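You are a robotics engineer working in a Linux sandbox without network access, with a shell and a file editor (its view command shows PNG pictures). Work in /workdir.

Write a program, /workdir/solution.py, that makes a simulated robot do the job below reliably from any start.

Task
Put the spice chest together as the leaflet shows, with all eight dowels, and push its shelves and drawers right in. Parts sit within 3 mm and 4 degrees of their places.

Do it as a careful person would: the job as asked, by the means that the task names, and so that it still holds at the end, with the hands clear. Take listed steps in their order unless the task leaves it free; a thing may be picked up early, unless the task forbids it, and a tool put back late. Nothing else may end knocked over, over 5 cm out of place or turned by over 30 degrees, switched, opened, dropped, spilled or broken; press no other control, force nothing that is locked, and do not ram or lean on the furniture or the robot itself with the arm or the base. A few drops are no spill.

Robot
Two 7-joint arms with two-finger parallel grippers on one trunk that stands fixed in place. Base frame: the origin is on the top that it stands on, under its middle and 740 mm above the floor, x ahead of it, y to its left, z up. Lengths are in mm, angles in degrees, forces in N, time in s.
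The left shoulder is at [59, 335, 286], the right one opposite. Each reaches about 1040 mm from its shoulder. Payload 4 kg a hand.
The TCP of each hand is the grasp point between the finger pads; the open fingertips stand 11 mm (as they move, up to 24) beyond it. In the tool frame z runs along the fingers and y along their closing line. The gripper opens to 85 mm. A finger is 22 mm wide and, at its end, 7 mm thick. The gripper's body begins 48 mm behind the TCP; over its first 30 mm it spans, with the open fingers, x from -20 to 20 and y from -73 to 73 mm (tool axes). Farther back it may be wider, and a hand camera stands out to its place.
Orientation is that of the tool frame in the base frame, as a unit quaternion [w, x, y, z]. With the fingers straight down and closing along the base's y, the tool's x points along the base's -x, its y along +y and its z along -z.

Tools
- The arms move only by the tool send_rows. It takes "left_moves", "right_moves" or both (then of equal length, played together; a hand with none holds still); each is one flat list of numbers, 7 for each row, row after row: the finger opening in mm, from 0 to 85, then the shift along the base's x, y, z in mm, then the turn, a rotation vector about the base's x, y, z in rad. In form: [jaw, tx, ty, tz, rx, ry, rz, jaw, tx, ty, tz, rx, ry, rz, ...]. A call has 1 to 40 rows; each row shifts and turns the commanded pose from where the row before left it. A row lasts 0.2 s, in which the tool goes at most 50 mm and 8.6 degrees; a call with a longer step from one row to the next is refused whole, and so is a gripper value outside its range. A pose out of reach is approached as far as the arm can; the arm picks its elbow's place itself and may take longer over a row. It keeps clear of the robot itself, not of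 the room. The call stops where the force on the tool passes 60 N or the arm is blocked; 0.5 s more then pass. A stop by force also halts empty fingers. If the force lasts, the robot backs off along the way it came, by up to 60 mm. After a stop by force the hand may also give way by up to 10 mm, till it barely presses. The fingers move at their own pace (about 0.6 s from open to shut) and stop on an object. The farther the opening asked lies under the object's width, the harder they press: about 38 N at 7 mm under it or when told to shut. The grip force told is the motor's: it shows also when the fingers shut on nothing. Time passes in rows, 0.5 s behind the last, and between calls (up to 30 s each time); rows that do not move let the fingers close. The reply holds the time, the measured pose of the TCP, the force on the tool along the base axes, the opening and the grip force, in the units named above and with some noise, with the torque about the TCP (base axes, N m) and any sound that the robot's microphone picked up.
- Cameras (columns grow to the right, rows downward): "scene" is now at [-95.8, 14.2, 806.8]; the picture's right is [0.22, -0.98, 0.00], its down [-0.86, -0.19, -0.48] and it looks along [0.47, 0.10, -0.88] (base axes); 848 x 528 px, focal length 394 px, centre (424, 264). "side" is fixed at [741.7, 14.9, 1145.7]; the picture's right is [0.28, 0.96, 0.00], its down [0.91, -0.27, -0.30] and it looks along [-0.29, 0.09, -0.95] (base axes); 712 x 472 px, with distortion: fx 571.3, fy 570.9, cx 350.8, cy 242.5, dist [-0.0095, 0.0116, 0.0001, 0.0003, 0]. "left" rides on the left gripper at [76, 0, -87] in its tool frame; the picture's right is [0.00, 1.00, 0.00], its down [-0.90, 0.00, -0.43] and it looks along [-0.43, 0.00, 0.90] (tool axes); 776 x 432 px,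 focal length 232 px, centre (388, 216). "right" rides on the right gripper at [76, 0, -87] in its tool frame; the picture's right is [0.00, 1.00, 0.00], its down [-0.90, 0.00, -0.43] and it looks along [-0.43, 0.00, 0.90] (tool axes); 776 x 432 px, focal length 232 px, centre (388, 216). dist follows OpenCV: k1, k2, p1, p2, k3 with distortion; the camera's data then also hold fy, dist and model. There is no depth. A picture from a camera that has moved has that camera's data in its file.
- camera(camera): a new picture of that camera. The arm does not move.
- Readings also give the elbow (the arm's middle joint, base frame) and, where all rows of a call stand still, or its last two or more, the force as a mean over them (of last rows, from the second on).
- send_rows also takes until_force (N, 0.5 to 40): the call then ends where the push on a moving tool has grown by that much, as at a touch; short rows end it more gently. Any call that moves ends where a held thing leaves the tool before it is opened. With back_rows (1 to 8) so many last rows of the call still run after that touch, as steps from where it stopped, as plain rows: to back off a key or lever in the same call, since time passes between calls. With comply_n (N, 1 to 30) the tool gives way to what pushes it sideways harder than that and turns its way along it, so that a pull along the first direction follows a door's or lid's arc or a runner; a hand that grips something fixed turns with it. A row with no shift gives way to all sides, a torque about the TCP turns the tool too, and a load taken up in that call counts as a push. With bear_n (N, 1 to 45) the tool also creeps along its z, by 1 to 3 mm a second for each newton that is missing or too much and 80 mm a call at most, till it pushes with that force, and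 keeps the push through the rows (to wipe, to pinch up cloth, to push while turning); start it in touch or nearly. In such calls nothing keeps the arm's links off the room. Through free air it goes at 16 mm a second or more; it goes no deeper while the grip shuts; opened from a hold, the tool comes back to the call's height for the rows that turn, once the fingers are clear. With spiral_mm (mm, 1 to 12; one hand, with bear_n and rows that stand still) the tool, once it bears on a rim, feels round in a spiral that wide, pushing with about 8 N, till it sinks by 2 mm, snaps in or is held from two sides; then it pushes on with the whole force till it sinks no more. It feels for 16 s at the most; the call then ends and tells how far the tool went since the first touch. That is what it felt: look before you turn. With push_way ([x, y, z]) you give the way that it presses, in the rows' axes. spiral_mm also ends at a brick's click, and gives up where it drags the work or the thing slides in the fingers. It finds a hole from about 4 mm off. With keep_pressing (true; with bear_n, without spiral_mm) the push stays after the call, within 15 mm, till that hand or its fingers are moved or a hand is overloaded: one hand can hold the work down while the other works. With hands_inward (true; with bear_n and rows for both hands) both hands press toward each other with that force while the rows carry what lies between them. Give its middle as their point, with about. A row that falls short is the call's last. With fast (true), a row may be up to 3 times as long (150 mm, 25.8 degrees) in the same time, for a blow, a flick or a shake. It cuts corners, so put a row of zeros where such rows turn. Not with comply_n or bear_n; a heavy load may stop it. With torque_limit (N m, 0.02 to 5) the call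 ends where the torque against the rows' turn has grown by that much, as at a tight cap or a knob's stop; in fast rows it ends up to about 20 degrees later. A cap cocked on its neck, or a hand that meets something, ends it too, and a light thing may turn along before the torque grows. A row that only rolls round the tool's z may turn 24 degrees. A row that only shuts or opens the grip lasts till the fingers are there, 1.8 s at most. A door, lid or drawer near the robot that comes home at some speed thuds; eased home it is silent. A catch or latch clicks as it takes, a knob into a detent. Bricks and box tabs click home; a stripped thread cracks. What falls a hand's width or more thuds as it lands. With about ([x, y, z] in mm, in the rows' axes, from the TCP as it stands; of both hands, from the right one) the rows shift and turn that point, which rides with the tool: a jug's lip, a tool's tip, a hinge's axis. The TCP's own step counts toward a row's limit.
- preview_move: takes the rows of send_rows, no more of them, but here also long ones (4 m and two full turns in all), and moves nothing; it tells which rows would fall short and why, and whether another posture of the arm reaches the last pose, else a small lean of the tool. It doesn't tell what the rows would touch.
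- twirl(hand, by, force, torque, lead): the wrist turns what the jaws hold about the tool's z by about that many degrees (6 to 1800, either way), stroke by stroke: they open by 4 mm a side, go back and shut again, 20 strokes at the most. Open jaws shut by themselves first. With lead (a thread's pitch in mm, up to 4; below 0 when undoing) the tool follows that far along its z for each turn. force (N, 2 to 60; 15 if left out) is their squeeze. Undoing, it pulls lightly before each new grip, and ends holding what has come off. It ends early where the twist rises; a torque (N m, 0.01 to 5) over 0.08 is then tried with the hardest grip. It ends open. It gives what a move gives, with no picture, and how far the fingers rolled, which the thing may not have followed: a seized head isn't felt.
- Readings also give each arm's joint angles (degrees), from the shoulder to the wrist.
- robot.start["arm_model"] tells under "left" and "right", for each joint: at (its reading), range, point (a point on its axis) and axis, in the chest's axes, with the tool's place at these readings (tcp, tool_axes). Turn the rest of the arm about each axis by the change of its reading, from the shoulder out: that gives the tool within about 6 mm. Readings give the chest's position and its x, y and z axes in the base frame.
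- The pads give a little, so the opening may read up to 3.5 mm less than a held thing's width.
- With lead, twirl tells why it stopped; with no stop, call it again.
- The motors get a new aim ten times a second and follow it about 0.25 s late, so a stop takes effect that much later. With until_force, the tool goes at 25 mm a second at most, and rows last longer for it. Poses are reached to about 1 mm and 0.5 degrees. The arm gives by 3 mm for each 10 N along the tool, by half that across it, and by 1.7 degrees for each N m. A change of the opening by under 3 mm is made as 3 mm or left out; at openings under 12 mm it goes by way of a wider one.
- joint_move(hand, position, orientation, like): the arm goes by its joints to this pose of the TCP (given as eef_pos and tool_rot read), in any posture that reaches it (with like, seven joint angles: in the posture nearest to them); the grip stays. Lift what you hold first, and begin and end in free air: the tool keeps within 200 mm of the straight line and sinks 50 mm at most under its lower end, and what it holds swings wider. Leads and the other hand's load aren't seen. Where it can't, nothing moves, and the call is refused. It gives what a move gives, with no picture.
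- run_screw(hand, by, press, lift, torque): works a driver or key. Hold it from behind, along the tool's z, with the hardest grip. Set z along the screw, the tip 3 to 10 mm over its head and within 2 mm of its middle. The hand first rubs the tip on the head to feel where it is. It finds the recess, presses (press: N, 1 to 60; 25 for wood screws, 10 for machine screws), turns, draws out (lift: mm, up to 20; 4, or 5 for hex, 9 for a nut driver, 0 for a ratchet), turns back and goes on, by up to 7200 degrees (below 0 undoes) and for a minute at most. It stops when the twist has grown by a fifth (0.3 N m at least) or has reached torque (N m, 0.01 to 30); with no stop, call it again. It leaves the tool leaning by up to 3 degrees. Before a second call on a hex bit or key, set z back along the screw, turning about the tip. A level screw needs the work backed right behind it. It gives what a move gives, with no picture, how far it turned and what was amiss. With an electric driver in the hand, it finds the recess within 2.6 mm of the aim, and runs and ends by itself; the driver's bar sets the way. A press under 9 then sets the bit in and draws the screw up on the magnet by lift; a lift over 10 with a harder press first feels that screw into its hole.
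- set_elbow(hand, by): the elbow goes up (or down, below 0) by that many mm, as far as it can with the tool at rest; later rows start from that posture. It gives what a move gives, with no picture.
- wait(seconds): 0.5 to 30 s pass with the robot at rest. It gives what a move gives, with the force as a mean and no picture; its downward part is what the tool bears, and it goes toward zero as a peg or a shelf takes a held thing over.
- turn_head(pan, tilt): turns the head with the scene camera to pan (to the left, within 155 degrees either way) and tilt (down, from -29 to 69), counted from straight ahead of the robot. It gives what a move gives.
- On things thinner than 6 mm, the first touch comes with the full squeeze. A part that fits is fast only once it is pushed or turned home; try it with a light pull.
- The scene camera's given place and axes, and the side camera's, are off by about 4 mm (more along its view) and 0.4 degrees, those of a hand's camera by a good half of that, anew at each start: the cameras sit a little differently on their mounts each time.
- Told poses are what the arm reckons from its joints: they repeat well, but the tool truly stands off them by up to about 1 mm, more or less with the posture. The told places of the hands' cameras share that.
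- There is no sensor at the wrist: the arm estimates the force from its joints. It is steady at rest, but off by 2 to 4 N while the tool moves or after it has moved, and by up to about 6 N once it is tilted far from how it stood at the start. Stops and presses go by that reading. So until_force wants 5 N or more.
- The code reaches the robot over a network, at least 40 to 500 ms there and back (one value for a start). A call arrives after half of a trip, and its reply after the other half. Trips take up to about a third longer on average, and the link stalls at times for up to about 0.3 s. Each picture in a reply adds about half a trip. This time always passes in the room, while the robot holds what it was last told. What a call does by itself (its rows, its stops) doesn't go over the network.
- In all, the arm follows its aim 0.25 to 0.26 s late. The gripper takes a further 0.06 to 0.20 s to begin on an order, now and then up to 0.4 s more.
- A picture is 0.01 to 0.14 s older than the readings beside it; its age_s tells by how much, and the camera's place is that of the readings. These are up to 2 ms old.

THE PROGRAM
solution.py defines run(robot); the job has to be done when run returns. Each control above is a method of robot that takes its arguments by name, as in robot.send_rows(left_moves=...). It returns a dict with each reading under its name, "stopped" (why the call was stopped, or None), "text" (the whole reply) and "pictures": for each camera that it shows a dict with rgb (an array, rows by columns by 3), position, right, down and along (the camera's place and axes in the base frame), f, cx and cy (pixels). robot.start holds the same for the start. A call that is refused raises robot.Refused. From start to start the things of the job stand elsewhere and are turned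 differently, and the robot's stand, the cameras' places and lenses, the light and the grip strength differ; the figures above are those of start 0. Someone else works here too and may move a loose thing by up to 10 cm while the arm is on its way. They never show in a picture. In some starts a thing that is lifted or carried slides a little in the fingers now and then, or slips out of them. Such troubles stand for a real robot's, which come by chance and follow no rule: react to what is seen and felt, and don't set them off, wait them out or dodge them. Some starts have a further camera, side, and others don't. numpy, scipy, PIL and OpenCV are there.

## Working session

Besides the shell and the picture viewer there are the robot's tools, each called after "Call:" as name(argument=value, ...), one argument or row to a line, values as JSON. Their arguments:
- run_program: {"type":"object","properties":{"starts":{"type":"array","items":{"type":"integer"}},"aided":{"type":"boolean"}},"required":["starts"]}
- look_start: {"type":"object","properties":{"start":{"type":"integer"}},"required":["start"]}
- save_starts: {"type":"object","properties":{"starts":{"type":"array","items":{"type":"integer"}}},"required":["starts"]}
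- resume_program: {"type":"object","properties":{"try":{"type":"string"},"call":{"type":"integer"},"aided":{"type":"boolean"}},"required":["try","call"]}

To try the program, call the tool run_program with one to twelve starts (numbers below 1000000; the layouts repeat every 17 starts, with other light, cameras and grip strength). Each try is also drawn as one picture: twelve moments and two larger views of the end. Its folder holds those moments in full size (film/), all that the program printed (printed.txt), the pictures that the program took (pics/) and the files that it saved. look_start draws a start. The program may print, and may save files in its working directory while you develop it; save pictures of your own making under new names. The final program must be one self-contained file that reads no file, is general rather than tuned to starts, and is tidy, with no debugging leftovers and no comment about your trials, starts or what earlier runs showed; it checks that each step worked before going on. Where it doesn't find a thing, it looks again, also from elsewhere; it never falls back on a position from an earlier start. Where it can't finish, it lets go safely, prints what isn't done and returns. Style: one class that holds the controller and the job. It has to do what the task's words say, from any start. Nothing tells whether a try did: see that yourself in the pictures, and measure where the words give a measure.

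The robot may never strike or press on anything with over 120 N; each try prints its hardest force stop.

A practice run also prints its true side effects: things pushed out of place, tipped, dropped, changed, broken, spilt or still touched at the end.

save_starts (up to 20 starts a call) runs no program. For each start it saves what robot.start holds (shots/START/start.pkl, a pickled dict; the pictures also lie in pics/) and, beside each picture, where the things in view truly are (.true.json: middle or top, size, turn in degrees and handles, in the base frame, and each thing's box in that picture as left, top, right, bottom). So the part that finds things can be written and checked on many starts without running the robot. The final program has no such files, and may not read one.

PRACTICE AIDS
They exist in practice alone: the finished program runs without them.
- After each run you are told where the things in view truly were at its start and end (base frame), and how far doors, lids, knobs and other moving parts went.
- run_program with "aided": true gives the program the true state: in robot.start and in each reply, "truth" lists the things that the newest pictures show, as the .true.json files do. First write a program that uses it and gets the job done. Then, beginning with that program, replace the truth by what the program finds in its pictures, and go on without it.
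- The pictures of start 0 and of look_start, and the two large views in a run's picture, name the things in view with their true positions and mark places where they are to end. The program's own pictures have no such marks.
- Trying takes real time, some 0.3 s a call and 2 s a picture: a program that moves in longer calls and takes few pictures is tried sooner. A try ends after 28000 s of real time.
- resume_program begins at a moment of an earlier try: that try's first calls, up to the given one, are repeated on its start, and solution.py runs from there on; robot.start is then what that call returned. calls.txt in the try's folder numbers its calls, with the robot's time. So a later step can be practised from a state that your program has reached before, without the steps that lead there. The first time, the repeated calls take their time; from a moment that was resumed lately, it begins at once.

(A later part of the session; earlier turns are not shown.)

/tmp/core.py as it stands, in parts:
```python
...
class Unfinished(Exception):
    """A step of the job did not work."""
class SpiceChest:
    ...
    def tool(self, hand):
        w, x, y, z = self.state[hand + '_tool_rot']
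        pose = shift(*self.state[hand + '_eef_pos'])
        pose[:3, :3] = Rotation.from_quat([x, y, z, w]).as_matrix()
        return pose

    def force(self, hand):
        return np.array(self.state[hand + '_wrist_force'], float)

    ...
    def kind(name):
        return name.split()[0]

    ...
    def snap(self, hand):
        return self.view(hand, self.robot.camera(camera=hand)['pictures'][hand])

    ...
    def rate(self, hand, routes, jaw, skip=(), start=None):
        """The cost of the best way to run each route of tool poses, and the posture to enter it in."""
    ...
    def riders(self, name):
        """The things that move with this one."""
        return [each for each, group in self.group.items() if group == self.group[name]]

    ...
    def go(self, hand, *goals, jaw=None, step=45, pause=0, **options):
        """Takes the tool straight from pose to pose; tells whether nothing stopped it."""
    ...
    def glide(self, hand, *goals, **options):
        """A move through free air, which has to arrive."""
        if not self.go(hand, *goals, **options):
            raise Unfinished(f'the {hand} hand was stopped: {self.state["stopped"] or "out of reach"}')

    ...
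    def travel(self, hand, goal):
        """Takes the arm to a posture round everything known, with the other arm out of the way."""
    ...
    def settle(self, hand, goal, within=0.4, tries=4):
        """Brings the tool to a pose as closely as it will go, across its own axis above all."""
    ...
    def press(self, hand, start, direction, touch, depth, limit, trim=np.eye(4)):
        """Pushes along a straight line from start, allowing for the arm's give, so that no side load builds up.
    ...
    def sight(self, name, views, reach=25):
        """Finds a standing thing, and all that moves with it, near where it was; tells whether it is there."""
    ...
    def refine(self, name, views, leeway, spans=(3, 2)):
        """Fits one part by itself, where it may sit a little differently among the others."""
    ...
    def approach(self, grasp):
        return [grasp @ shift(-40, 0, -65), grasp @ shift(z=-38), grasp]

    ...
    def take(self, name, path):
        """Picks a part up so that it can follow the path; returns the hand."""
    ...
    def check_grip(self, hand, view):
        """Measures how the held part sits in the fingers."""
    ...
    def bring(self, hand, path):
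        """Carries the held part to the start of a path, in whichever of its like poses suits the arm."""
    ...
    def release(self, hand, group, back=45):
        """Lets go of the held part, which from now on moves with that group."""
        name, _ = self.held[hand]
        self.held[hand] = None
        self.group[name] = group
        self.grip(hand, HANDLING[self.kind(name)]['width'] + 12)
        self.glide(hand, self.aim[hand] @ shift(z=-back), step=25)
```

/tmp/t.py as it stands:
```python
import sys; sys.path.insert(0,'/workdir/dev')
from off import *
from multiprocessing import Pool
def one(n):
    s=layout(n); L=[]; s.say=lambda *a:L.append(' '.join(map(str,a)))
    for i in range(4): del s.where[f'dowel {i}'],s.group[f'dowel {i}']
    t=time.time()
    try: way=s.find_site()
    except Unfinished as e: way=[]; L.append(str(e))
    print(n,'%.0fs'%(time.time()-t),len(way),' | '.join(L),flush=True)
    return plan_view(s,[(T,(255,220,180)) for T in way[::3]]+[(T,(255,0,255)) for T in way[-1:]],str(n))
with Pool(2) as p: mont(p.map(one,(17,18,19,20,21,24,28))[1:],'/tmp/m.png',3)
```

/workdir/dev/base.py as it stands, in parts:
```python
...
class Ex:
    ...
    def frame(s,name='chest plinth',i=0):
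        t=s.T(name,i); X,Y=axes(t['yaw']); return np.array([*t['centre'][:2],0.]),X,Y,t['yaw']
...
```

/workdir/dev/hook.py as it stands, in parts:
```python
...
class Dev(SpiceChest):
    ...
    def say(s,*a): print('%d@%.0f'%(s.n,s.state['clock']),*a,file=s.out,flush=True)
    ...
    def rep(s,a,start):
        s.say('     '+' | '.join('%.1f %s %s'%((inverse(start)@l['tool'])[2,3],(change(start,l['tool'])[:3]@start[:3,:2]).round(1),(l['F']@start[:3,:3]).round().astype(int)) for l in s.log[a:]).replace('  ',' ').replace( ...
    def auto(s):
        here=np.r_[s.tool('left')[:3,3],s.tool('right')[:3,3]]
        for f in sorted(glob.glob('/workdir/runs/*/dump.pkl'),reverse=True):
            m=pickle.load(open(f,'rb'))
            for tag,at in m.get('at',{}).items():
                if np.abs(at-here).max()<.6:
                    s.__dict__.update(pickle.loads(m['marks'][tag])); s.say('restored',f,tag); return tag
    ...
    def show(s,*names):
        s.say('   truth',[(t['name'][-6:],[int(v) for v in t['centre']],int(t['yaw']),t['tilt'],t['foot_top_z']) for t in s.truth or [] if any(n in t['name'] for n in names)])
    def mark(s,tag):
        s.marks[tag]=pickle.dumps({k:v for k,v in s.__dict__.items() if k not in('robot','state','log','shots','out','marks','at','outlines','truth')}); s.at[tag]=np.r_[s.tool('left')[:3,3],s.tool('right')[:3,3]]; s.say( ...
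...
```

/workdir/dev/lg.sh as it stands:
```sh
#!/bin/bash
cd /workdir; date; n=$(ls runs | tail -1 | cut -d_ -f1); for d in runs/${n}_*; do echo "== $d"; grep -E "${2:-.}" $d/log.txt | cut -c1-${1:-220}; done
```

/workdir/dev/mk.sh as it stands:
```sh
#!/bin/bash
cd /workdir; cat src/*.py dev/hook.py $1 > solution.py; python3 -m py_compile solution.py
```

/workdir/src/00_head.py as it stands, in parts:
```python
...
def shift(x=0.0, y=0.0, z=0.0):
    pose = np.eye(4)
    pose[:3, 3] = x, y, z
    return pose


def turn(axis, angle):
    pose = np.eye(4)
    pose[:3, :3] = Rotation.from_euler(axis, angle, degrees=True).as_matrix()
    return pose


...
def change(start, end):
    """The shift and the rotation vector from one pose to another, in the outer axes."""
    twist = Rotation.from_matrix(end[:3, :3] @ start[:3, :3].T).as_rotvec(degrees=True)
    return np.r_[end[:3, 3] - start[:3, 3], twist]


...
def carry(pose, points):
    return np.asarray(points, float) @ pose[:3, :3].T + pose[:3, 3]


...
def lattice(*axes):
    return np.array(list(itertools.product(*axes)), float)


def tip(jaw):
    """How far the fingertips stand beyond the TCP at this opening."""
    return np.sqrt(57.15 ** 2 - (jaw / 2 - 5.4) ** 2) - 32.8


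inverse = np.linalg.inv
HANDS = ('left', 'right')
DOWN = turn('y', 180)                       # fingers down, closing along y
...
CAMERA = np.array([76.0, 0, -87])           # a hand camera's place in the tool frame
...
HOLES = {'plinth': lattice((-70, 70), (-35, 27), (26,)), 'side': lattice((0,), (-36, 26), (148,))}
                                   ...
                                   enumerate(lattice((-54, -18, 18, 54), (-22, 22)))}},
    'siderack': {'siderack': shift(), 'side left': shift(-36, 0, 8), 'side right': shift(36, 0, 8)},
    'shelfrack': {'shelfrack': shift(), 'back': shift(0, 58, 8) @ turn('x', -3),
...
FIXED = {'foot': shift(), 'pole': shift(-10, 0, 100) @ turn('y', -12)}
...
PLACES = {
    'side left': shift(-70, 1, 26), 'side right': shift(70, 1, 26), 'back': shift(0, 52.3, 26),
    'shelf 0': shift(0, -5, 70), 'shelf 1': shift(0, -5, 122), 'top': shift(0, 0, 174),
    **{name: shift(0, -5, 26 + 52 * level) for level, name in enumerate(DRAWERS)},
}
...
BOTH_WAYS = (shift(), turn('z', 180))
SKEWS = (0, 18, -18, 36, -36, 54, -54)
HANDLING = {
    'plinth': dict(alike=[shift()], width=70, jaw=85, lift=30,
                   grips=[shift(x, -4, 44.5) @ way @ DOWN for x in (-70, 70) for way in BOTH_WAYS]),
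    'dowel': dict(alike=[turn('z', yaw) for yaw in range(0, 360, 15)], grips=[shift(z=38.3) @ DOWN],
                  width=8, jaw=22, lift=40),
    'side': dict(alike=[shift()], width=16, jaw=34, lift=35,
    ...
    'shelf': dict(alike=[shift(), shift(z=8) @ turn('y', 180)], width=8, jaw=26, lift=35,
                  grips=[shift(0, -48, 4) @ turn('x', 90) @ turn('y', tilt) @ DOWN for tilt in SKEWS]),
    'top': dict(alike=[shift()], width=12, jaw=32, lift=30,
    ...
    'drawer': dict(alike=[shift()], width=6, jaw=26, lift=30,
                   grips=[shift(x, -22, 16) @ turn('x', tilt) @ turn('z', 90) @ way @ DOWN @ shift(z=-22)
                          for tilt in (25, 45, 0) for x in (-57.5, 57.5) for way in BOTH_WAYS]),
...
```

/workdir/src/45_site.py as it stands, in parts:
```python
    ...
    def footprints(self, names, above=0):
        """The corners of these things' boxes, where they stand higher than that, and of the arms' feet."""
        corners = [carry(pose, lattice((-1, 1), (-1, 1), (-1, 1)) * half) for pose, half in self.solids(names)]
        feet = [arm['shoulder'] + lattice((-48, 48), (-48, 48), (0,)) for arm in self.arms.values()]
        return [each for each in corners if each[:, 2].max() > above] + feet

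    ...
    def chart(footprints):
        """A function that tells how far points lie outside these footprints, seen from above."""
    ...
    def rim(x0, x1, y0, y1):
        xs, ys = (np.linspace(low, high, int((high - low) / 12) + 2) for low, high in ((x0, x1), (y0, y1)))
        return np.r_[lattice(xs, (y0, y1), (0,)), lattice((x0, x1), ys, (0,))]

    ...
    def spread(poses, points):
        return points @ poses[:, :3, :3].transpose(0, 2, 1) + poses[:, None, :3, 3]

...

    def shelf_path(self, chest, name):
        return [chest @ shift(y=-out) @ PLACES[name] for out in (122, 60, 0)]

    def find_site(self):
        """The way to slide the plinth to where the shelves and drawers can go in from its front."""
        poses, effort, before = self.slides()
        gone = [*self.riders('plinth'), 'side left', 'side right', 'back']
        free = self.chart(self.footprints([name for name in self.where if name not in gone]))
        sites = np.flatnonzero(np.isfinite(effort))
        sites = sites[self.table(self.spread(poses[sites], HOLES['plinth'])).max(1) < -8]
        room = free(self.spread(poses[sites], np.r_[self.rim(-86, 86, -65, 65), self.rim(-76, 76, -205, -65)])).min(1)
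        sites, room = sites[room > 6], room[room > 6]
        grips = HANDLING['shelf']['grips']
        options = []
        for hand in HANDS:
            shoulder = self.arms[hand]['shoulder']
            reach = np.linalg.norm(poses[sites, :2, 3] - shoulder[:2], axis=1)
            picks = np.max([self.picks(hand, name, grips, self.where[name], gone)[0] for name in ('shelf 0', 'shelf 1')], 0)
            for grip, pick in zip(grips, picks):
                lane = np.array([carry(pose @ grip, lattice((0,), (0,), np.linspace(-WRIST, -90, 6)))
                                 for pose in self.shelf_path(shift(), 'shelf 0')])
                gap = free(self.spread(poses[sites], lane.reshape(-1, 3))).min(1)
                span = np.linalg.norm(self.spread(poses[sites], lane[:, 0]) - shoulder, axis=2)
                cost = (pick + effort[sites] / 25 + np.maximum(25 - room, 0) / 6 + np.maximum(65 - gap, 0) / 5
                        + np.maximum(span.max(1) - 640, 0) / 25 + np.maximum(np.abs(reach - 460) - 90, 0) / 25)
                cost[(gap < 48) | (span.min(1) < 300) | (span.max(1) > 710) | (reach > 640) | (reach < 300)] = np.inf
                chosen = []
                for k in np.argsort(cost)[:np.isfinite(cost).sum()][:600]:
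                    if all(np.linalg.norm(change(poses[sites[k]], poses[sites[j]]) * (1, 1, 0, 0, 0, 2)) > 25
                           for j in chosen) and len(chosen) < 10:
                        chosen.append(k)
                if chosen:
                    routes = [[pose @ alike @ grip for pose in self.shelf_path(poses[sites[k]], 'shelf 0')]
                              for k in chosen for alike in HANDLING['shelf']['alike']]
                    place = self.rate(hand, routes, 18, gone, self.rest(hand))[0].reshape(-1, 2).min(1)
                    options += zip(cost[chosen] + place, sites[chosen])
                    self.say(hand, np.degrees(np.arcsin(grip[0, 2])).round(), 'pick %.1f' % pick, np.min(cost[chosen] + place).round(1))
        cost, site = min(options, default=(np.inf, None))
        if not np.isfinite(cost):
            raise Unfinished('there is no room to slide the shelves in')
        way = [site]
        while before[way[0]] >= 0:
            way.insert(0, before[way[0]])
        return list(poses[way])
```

View /tmp/m.png

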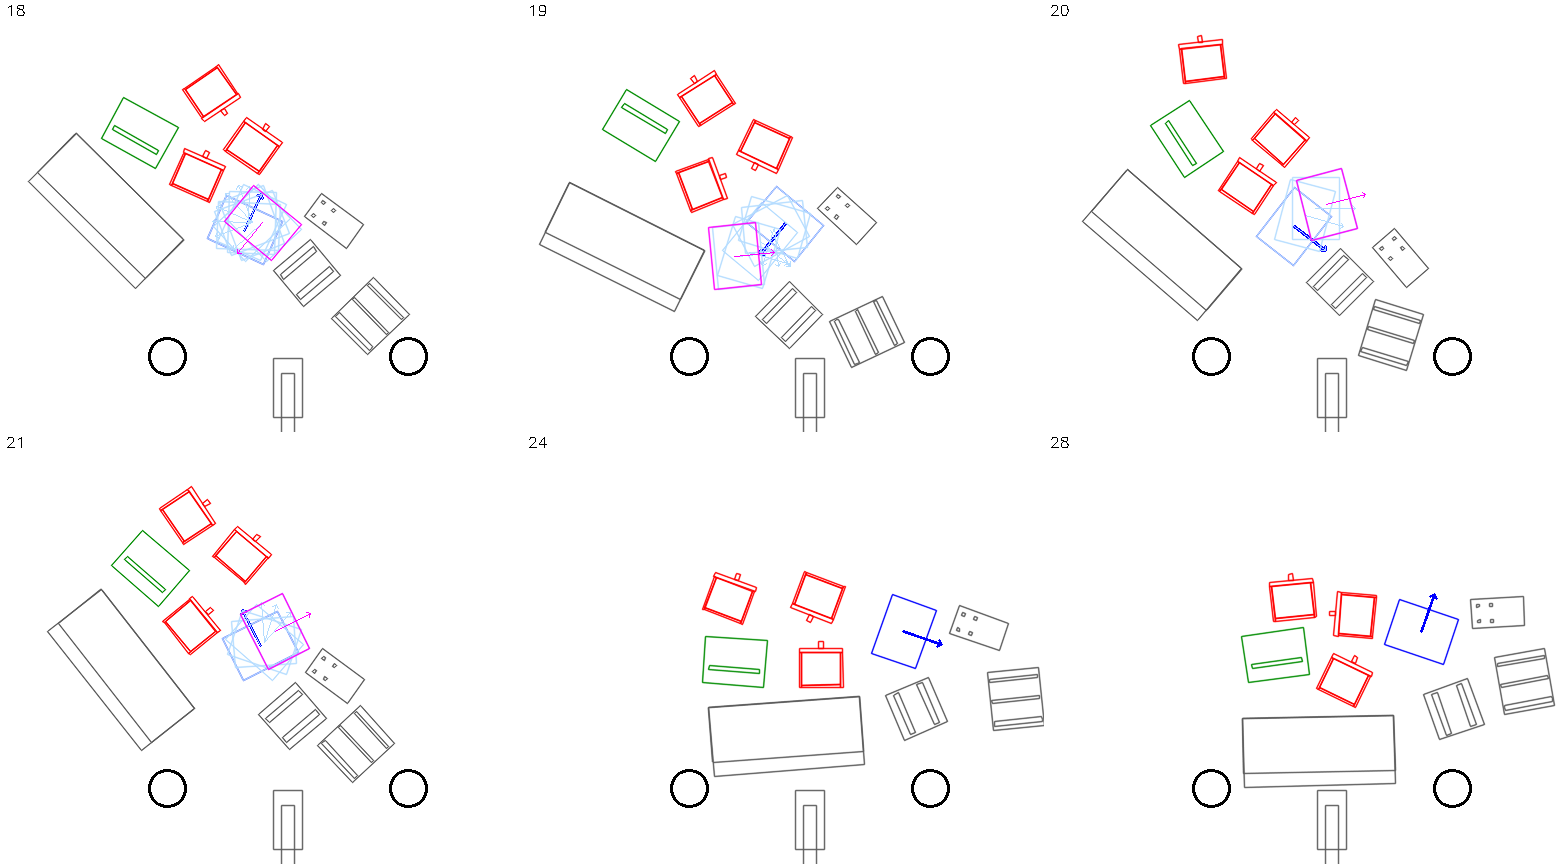

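```bash
cd /workdir && python3 - <<'E'
p='src/00_head.py'; t=open(p).read()
t=t.replace("SKEWS = (0, 18, -18, 36, -36, 54, -54)\n","")
t=t.replace("""grips=[shift(0, -48, 4) @ turn('x', 90) @ turn('y', tilt) @ DOWN for tilt in SKEWS]),""","""grips=[shift(way * x, y, 4) @ turn('x', 90) @ turn('y', way * skew) @ DOWN for way in (1, -1)
                         for skew, x, y in ((0, 0, -48), (18, 0, -48), (36, 0, -48), (54, 15, -48), (72, 42, -45),
                                            (90, 52, -40))][1:]),""")
open(p,'w').write(t)
p='src/45_site.py'; t=open(p).read()
t=t.replace("for out in (122, 60, 0)]","for out in (124, 100, 66)]")
a=t.index("        free = self.chart(self.footprints([name for name in self.where if name not in gone]))"); b=t.index("        grips = HANDLING['shelf']")
t=t[:a]+'''        stay = [name for name in self.where if name not in gone]
        free, low, high = (self.chart(self.footprints(stay, height)) for height in (0, 20, 26))
        lasting = self.chart(self.footprints([name for name in stay if self.kind(name) != 'dowel'], 20))
        sites = np.flatnonzero(np.isfinite(effort))
        sites = sites[self.table(self.spread(poses[sites], HOLES['plinth'])).max(1) < -8]
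        room = np.minimum(free(self.spread(poses[sites], self.rim(-86, 86, -65, 65))).min(1),
                          lasting(self.spread(poses[sites], self.rim(-76, 76, -205, -65))).min(1))
        sites, room = sites[room > 5], room[room > 5]
'''+t[b:]
t=t.replace("""                gap = free(self.spread(poses[sites], lane.reshape(-1, 3))).min(1)
""","""                gap, graze = (each(self.spread(poses[sites], lane.reshape(-1, 3))).min(1) for each in (high, low))
""")
t=t.replace("np.maximum(65 - gap, 0) / 5\n","np.maximum(55 - gap, 0) / 4\n                        + np.clip(30 - graze, 0, 30) / 2\n").replace("(gap < 48)","(gap < 36)")
open(p,'w').write(t)
t=open('/tmp/t.py').read()
t=t.replace("for i in range(4): del s.where[f'dowel {i}'],s.group[f'dowel {i}']","for d in sorted([f'dowel {i}' for i in range(8)],key=lambda d:-s.table(s.where[d][:3,3]))[:4]: del s.where[d],s.group[d]")
open('/tmp/t.py','w').write(t)
E
sed -i "s/self.say(hand, np.degrees(np.arcsin(grip\[0, 2\])).round(), 'pick %.1f' % pick, np.min(cost\[chosen\] + place).round(1))/self.say(hand[0], np.degrees(np.arcsin(grip[0, 2])).round(), '%.0f %.0f' % (pick, np.min(cost[chosen] + place)))/" src/45_site.py; OMP_NUM_THREADS=1 python3 /tmp/t.py
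```

```text
17 3s 19 l -18.0 4 inf | l -36.0 8 inf | l -54.0 15 inf | l 0.0 3 55 | l 18.0 4 28 | l 36.0 6 31 | l 54.0 12 33 | r -18.0 9 18 | r -36.0 10 19 | r -54.0 16 25 | r -72.0 15 24 | r 18.0 6 15 | r 36.0 6 15 | r 54.0 12 21
18 5s 15 l -18.0 5 20 | l -36.0 7 18 | l -54.0 14 23 | l -72.0 11 24 | l 18.0 4 16 | l 36.0 6 18 | l 54.0 11 23 | l 72.0 8 20 | r -18.0 13 24 | r -36.0 11 22 | r -54.0 17 27 | r -72.0 15 25 | r 18.0 7 18 | r 36.0 6 15 | r 54.0 11 21 | r 72.0 11 21
19 4s 28 l -18.0 4 46 | l -36.0 8 inf | l -54.0 14 inf | l -72.0 11 25 | l 0.0 14 inf | l 18.0 4 inf | l 36.0 6 34 | l 54.0 11 32 | l 72.0 8 52 | r -18.0 12 23 | r -36.0 10 26 | r -54.0 16 30 | r -72.0 13 25 | r 18.0 8 inf | r 36.0 6 inf | r 54.0 11 21 | r 72.0 10 20
20 3s 9 l -18.0 4 23 | l -36.0 11 34 | l 0.0 5 22 | l 54.0 25 inf | r -18.0 10 18 | r -36.0 11 19 | r -54.0 17 26 | r -72.0 17 30 | r 18.0 6 14 | r 36.0 6 15 | r 54.0 12 21 | r 72.0 13 22
24 1s 8 r -18.0 6 inf | r -36.0 10 inf | r -54.0 20 inf | r 0.0 2 inf | r 18.0 2 36 | r 36.0 5 25 | r 54.0 15 29
21 3s 18 l -18.0 4 31 | l -36.0 8 29 | l -54.0 14 41 | l -72.0 11 52 | l 0.0 3 22 | l 18.0 4 30 | l 36.0 6 inf | l 54.0 11 inf | r -18.0 9 18 | r -36.0 10 19 | r -54.0 17 27 | r -72.0 18 28 | r 18.0 5 13 | r 36.0 6 15 | r 54.0 11 20
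28 1s 7 r -18.0 4 inf | r -36.0 9 inf | r -54.0 19 inf | r -72.0 16 inf | r 0.0 2 inf | r 18.0 2 inf | r 36.0 5 inf | r 54.0 14 53 | r 72.0 12 31
```

View /tmp/m.png

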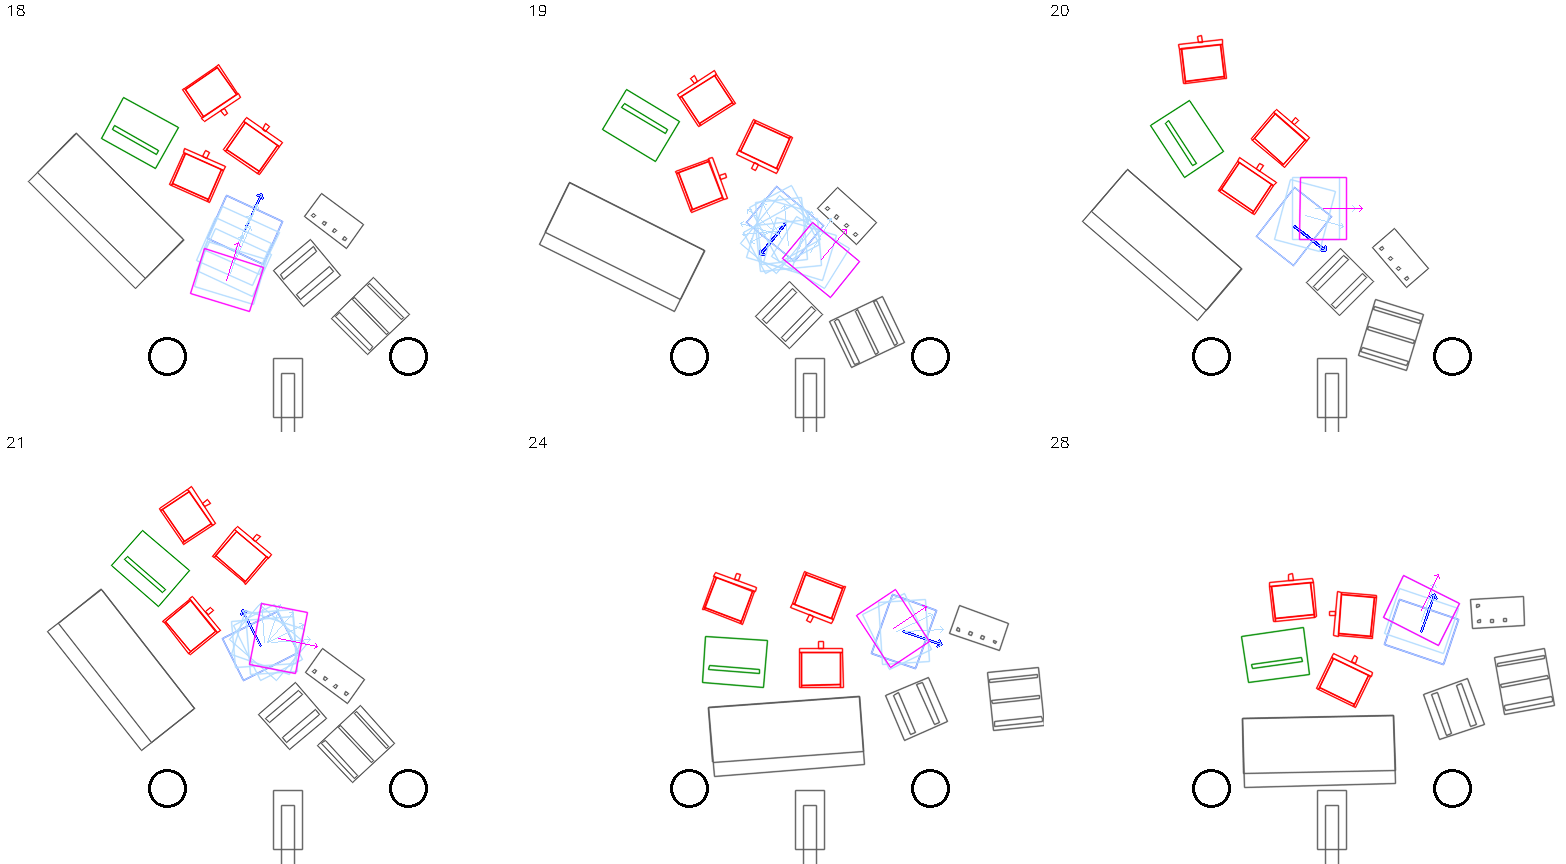

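```bash
cd /workdir && python3 - <<'E'
p='src/00_head.py'; t=open(p).read()
a=t.index("                   grips=[shift(x, -22, 16)")
t=t[:a]+'''                   grips=[shift(x, y, 20) @ turn('x', tilt) @ turn('z', 90) @ way @ DOWN @ shift(z=-22)
                          for tilt, y in ((12, -20), (28, -12), (45, 0)) for x in (-57.5, 57.5) for way in BOTH_WAYS]),
}
# For what slides in: the middle of its leading edge, with z along its way, the length of that way, how much of it
# is done in the grip, its half width and that of its opening.
SLIDING = {
    'back': dict(lead=turn('x', 180), way=148, held=148, half=66.5, wall=67),
    'shelf': dict(lead=shift(0, 54, 4) @ turn('x', -90), way=108, held=42, half=66.5, wall=67),
    'drawer': dict(lead=shift(0, 54, 1.2) @ turn('x', -90), way=108, held=42, half=60.5, wall=62),
}
SINK = np.array([0, 0, -1.0])
'''
t=t.replace("**{name: shift(0, -5, 26 + 52 * level)","**{name: shift(0, -5, 26 + 52 * level)")
t=t.replace("'drawer': dict(lead=shift(0, 54, 1.2)","'drawer': dict(lead=shift(0, 54, 20.5)")
open(p,'w').write(t)
p='src/45_site.py'; t=open(p).read()
t=t.replace('''    def shelf_path(self, chest, name):
        return [chest @ shift(y=-out) @ PLACES[name] for out in (124, 100, 66)]

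''','')
t=t.replace("self.shelf_path(shift(), 'shelf 0')","self.path('shelf 0', shift())").replace("self.shelf_path(poses[sites[k]], 'shelf 0')","self.path('shelf 0', poses[sites[k]])")
t+='''
    def drag(self, way):
        """Slides the plinth by a pair of its dowels along as much of a way as one grip allows."""
        steps = np.array([change(first, second) for first, second in itertools.pairwise(way)])
        steps = np.array([np.convolve(column, (0.25, 0.5, 0.25)) for column in steps.T]).T
        way = list(itertools.accumulate(steps, changed, initial=way[0]))
        grips, options = HANDLING['plinth']['grips'], []
        for hand, share in itertools.product(HANDS, (1, 0.65, 0.35)):
            part = way[:max(round(share * len(way)), 2)]
            cost, postures = self.rate(hand, [self.approach(way[0] @ grip) + [pose @ grip for pose in part]
                                              for grip in grips], 85, self.riders('plinth'))
            options.append((cost.min() + 30 * (1 - share), hand, grips[cost.argmin()], postures[cost.argmin()], part))
        cost, hand, grip, posture, part = min(options, key=lambda option: option[0])
        self.say('drag', hand, 'cost %.1f' % cost, len(part), len(way), change(way[0], way[-1]))
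        if not np.isfinite(cost):
            raise Unfinished('neither hand can slide the plinth')
        self.travel(hand, posture)
        self.sight('plinth', [self.snap(hand)])
        _, before, grasp = self.approach(self.where['plinth'] @ grip)
        self.glide(hand, before, grasp, jaw=85, step=20)
        if abs(self.grip(hand, 0) - HANDLING['plinth']['width']) < 3:
            self.held[hand] = 'plinth', grip
            self.go(hand, *[pose @ grip for pose in part[1:]], step=6, pause=1)
            self.say('   dragged', change(self.aim[hand], self.tool(hand)), self.force(hand), self.state[hand + '_opening'])
        self.held[hand] = None
        self.grip(hand, 85)
        self.glide(hand, self.aim[hand] @ shift(z=-40), self.approach(self.aim[hand])[0])
        self.sight('plinth', [self.snap(hand)], 60)
'''
open(p,'w').write(t)
E
cat > src/60_job.py <<'E'

    # ------------------------------------------------------------------ fitting parts

    def lead_in(self, name, offset):
        """A sliding part's pose in the chest when its leading edge is at that offset from its opening."""
        sliding = SLIDING[self.kind(name)]
        lift = shift(z=1.2 * (self.kind(name) == 'drawer'))
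        return lift @ PLACES[name] @ sliding['lead'] @ shift(z=-sliding['way']) @ offset @ inverse(sliding['lead'])

    def path(self, name, chest=None):
        """The poses that a part passes on its last way in."""
        kind = self.kind(name)
        if kind in SLIDING:
            poses = [self.lead_in(name, shift(z=depth)) for depth in (-16, 10, SLIDING[kind]['held'])]
        elif kind == 'top':
            poses = [shift(0, y, z) @ PLACES[name] for y, z in ((-115, 40), (0, 25), (0, 0))]
        else:
            poses = [shift(z=z) @ PLACES[name] for z in (45, 24, 0)]
        return [(self.where['plinth'] if chest is None else chest) @ pose for pose in poses]

    def align(self, hand, place, views):
        """Looks at the held part and the chest, and brings the part to a pose in the chest; returns the trim."""
        views.append(self.snap(hand))
        self.check_grip(hand, views[-1])
        self.sight('plinth', views)
        return self.settle(hand, self.where['plinth'] @ place @ self.held[hand][1])

    def slide_in(self, hand):
        """Feeds the held part into its opening, corner by corner, and slides it on."""
        name = self.held[hand][0]
        sliding = SLIDING[self.kind(name)]
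        half, wall = sliding['half'], sliding['wall']
        lead = self.where[name] @ sliding['lead']
        first = np.sign(lead[:3, 0] @ (carry(self.tool(hand), CAMERA) - lead[:3, 3])) or 1

        def place(x, depth, lean, y=0.0, twist=0.0):
            return self.lead_in(name, shift(first * x, y, depth) @ turn('z', twist) @ turn('y', -first * lean)
                                @ shift(-first * half))

        for attempt in range(4):
            views = []
            self.align(hand, place(wall - 2.5, -6, 4), views)
            trim = self.align(hand, place(wall - 2.5, -3, 4), views)
            waves = (0.9 + 0.5 * attempt) * np.sin(np.arange(25) * np.pi / 3)
            poses = [place(wall - 2.5, depth, 4, y) for depth, y in zip(np.linspace(-1.5, 4, 25), waves)]
            poses += [place(wall - 1, 4.5, 3.5), place(wall + 0.5, 4.5, 3)]
            poses += [place(wall + 0.5, 4.5, lean, 0, np.degrees(y / (2 * half)))
                      for lean, y in zip(np.linspace(2.6, 0, 25), waves)]
            poses += [place(half, depth, 0) for depth in (6, 8, 10, 12)]
            trim = trim @ self.where['plinth']
            self.go(hand, *[trim @ pose @ self.held[hand][1] for pose in poses])
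            view = self.snap(hand)
            self.check_grip(hand, view)
            self.sight('plinth', [view])
            off = inverse(self.where['plinth'] @ place(half, 0, 0) @ sliding['lead']) @ self.where[name] @ sliding['lead']
            corners = carry(off, [(-half, 0, 0), (half, 0, 0)])
            self.say('   corners', corners.ravel(), 'lag', change(self.aim[hand], self.tool(hand)), self.force(hand))
            if corners[:, 2].min() > 7:
                break
            self.glide(hand, shift(*-20 * lead[:3, 2]) @ self.aim[hand], step=10)
        else:
            raise Unfinished(f'the {name} does not go into its opening')
        direction = (self.where['plinth'] @ place(half, 0, 0) @ sliding['lead'])[:3, 2]
        rest = sliding['held'] - corners[:, 2].mean()
        start = self.aim[hand]
        self.go(hand, shift(*direction * rest) @ start, step=12)
        self.say('   slid', change(self.aim[hand], self.tool(hand)), self.force(hand))

    def pushes(self, name):
        """Poses of the shut fingers against a part's front, in its frame."""
        poses = []
        for pitch, yaw, roll in lattice((20, 35, 48), (0, 30, -30, 55, -55), (0, 90, -90, 180)):
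            pose = turn('z', yaw) @ turn('x', -90 - pitch) @ turn('z', roll - 90)
            ends = carry(pose, lattice((-11, 11), (-7, 7), (tip(0),)))
            touch = ends[ends[:, 1] > ends[:, 1].max() - 0.5].mean(0)
            spot = (0, -54, 4) if self.kind(name) == 'shelf' else (28 if yaw >= 0 else -28, -54, 24)
            poses.append(shift(*(spot - touch)) @ pose)
        return poses

    def push_home(self, name):
        """Pushes a shelf or a drawer right in with the shut fingers."""
        pushes, options = self.pushes(name), []
        home = self.where['plinth'] @ PLACES[name]
        out = -(inverse(home) @ self.where[name])[1, 3]
        for hand in HANDS:
            cost, postures = self.rate(hand, [[home @ shift(y=-y) @ push for y in (out + 25, out / 2, 0)]
                                              for push in pushes], 0, [name])
            cost += [4 * (1 - push[1, 2]) for push in pushes]
            options.append((cost.min(), hand, pushes[cost.argmin()], postures[cost.argmin()]))
        cost, hand, push, posture = min(options, key=lambda option: option[0])
        self.say('push', name, hand, 'cost %.1f' % cost, push[:3, 2], push[:3, 0])
        if not np.isfinite(cost):
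            raise Unfinished(f'neither hand can push the {name} in')
        self.travel(hand, posture)
        self.grip(hand, 0)
        for attempt in range(4):
            view = self.snap(hand)
            self.sight('plinth', [view])
            self.refine(name, [view], (4, 4, 1, 1, 1, 1), (6, 3, 2))
            home = self.where['plinth'] @ PLACES[name]
            out = -(inverse(home) @ self.where[name])[1, 3]
            self.say('   out', change(shift(), inverse(home) @ self.where[name]))
            if attempt and out < 1.5:
                return
            self.go(hand, home @ shift(y=-out - 6) @ push, step=20)
            self.go(hand, home @ shift(y=-8) @ push, home @ shift(y=-3) @ push, home @ shift(y=1.5 + attempt) @ push,
                    step=8, pause=1)
            self.say('   pushed', change(self.aim[hand], self.tool(hand)), self.force(hand))
            self.where[name] = home
            self.glide(hand, home @ shift(y=-45) @ push)
        raise Unfinished(f'the {name} does not go right in')

    def set_down(self, hand, pins):
        """Lowers the held side or top onto dowels that stand out so far."""
        name = self.held[hand][0]
        views = []
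        if name == 'top':
            self.align(hand, shift(z=pins + 12) @ PLACES[name], views)
        for attempt in range(4):
            trim = self.align(hand, shift(z=pins + 4) @ PLACES[name], views)
            seat = self.where['plinth'] @ PLACES[name] @ self.held[hand][1]
            radius = 0.5 + 0.8 * attempt
            self.go(hand, *[shift(radius * np.cos(k), radius * np.sin(k), z) @ trim @ seat
                            for k, z in enumerate(np.linspace(pins + 1, pins - 4, 13))], shift(z=pins - 7) @ trim @ seat)
            self.say('   lag', change(self.aim[hand], self.tool(hand)), self.force(hand))
            if (self.tool(hand) - seat)[2, 3] < pins - 4:
                a = len(self.log)
                gone = self.press(hand, shift(z=pins - 7) @ seat, SINK, pins - 9, pins, 12, trim)
                self.rep(a, seat)
                return
            self.glide(hand, shift(z=pins + 6) @ seat)
            views = []
        raise Unfinished(f'the {name} does not go onto its dowels')

    def peg(self, name, host, hole):
        """Sets a dowel into a hole and presses it home."""
        def mouth():
            return self.where[host] @ shift(*hole)

        path = [mouth() @ shift(z=z) for z in (35, 3, -10)]
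        hand = self.take(name, path)
        self.bring(hand, path)
        view = self.snap(hand)
        self.sight('plinth', [view])
        if host != 'plinth':
            self.refine(host, [view], (0.5, 0.5, 0.3, 0.3, 0.3, 0.3))
        start = mouth() @ shift(z=3) @ self.held[hand][1]
        trim = self.settle(hand, start)
        a = len(self.log)
        gone = self.press(hand, start, SINK, 4, 3 + 11, 17, trim)
        self.rep(a, start)
        self.release(hand, 'plinth', 32)
        self.grip(hand, 0)
        start = shift(z=-7) @ self.aim[hand] @ inverse(trim @ start) @ start
        start = shift(*mouth()[:2, 3], mouth()[2, 3] + 35 - 3 + tip(0))
        start[:3, :3] = self.aim[hand][:3, :3]
        a = len(self.log)
        gone = self.press(hand, start, SINK, 2, 30, 42, trim)
        self.rep(a, start)
        self.say('   stands', start[2, 3] - gone - tip(0) - mouth()[2, 3])
        self.where[name] = mouth() @ shift(z=-16)
        self.glide(hand, start @ shift(z=-15))
E
cat > /tmp/b.py <<'E'
def body(s):
    s.auto()
    s.table=s.chart([np.concatenate(s.footprints([n for n in s.where if n not in FIXED]))])
    way=s.find_site(); s.drag(way); s.say('site off',change(way[-1],s.where['plinth'])); s.show('plinth'); s.mark('dragged')
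    for name in ('side left','side right'):
        for d in [n for n in s.riders('plinth') if 'dowel' in n and np.linalg.norm((s.where[n]-s.path(name)[-1])[:2,3])<50]: del s.where[d],s.group[d]
        h=s.take(name,s.path(name)); s.bring(h,s.path(name)); s.set_down(h,19); s.release(h,'plinth'); s.where[name]=s.path(name)[-1]; s.mark(name)
    for name in ('back','shelf 0','shelf 1'):
        h=s.take(name,s.path(name)); s.bring(h,s.path(name)); s.mark(name+' brought'); s.slide_in(h); s.release(h,'plinth'); s.snap(h); s.show('back','shelf','plinth','side')
        if name!='back': s.push_home(name); s.show('shelf','plinth')
        s.where[name]=s.where['plinth']@PLACES[name]; s.mark(name)
E
sed -i "s/    s.auto()/    s.restore('\/workdir\/runs\/014_start19\/dump.pkl','cal2')/" /tmp/b.py; dev/mk.sh /tmp/b.py; grep -n "cal2" runs/014_start19/log.txt
```

```text
4:202@290 MARK cal2
```

Call:
resume_program(
  try="014_start19",
  call=202,
  aided=true,
)

```text
start 19: the program ran to its end; ended at 324 s after 9 calls; force stops 0; side effects: none; picture: runs/015_start19/film.png
truly, at the start (base frame, mm): chest plinth middle [426.0, 67.0, 13.0], turned -129.0 degrees; chest side middle [148.0, 29.0, 82.0], turned 46.0 degrees; chest side middle [199.0, 81.0, 82.0], turned -134.0 degrees; chest back middle [99.0, -102.0, 82.0], turned 26.0 degrees; chest shelf middle [151.0, -210.0, 62.0], turned 26.0 degrees; chest shelf middle [126.0, -158.0, 62.0], turned 26.0 degrees; fluted dowel middle [428.0, -159.0, 26.0], turned 47.0 degrees; fluted dowel middle [453.0, -133.0, 26.0], turned 47.0 degrees; fluted dowel middle [477.0, -106.0, 26.0], turned 47.0 degrees; fluted dowel middle [502.0, -80.0, 26.0], turned 47.0 degrees; fluted dowel middle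 [396.0, -129.0, 26.0], turned 47.0 degrees; fluted dowel middle [420.0, -103.0, 26.0], turned 47.0 degrees; fluted dowel middle [445.0, -76.0, 26.0], turned 47.0 degrees; fluted dowel middle [469.0, -50.0, 26.0], turned 47.0 degrees; chest top middle [699.0, 469.0, 27.0], turned -121.0 degrees; spice drawer middle [781.0, 291.0, 21.0], turned 123.0 degrees
truly, at the end (base frame, mm): chest plinth middle [320.0, -34.0, 13.0], turned 54.0 degrees; chest side middle [148.0, 29.0, 82.0], turned 46.0 degrees; chest side middle [199.0, 81.0, 82.0], turned -134.0 degrees; chest back middle [99.0, -102.0, 82.0], turned 26.0 degrees; chest shelf middle [151.0, -210.0, 62.0], turned 26.0 degrees; chest shelf middle [126.0, -158.0, 62.0], turned 26.0 degrees; fluted dowel middle [427.0, -161.0, 26.0], turned 48.0 degrees; fluted dowel middle [451.0, -134.0, 26.0], turned 48.0 degrees; fluted dowel middle [339.0, 38.0, 28.0], turned -172.0 degrees; fluted dowel middle [257.0, -75.0, 28.0], turned -147.0 degrees; fluted dowel middle [395.0, -131.0, 26.0], turned 48.0 degrees; fluted dowel middle [419.0, -105.0, 26.0], turned 48.0 degrees; fluted dowel middle [389.0, 2.0, 28.0], turned -57.0 degrees; fluted dowel middle [306.0, -111.0, 28.0], turned -113.0 degrees; chest top middle [699.0, 469.0, 27.0], turned -121.0 degrees; spice drawer middle [781.0, 291.0, 21.0], turned 123.0 degrees
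FAILED AttributeError("Can't get local object 'SpiceChest.chart.<locals>.<lambda>'")
```

```bash
cd /workdir && dev/lg.sh 420 | sed 's/^[0-9]*@//' | grep -v "^[0-9]* [lr] "
```

```text
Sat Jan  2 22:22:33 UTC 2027
== runs/015_start19
290 drag left cost 1.7 31 31 [-110. -110.    0.    0.    0.  180.]
298    sight plinth 0.78 247 [ 0.37  0.41 -0.58 -0.03]
322    dragged [-0.38 -0.56 -0.35  0.2  -0.16  0.12] [-0.7 -1.   0.2] 68.4
324    sight plinth 0.74 242 [-1.71  1.59 -1.9   2.15]
324 site off [-2.16  1.18 -1.94  0.21 -0.15  2.27]
324    truth [('plinth', [320, -34, 13], 54, 0, [0.0, 26.0])]
324 Traceback (most recent call last):
  File "solution.py", line 1330, in run
    try: body(s)
         ~~~~^^^
  File "solution.py", line 1337, in body
    way=s.find_site(); s.drag(way); s.say('site off',change(way[-1],s.where['plinth'])); s.show('plinth'); s.mark('dragged')
                                                                                                           ~~~~~~^^^^^^^^^^^
  File "solution.py", line 1324, in mark
    s.marks[tag]=pickle.dumps({k:v for k,v in s.__dict__.items() if k not in('robot','state','log','shots','out','marks','at','outlines','truth')}); s.at[tag]=np.r_[s.tool('left')[:3,3],s.tool('right')[:3,3]]; s.say('MARK',tag)
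                 ~~~~~~~~~~~~^^^^^^^^^^^^^^^^^^^^^^^^^^^^^^^^^^^^^^^^^^^^^^^^^^^^^^^^^^^^^^^^^^^^^^^^^^^^^^^^^^^^^^^^^^^^^^^^^^^^^^^^^^^^^^^^^^^^^^
AttributeError: Can't get local object 'SpiceChest.chart.<locals>.<lambda>'
```

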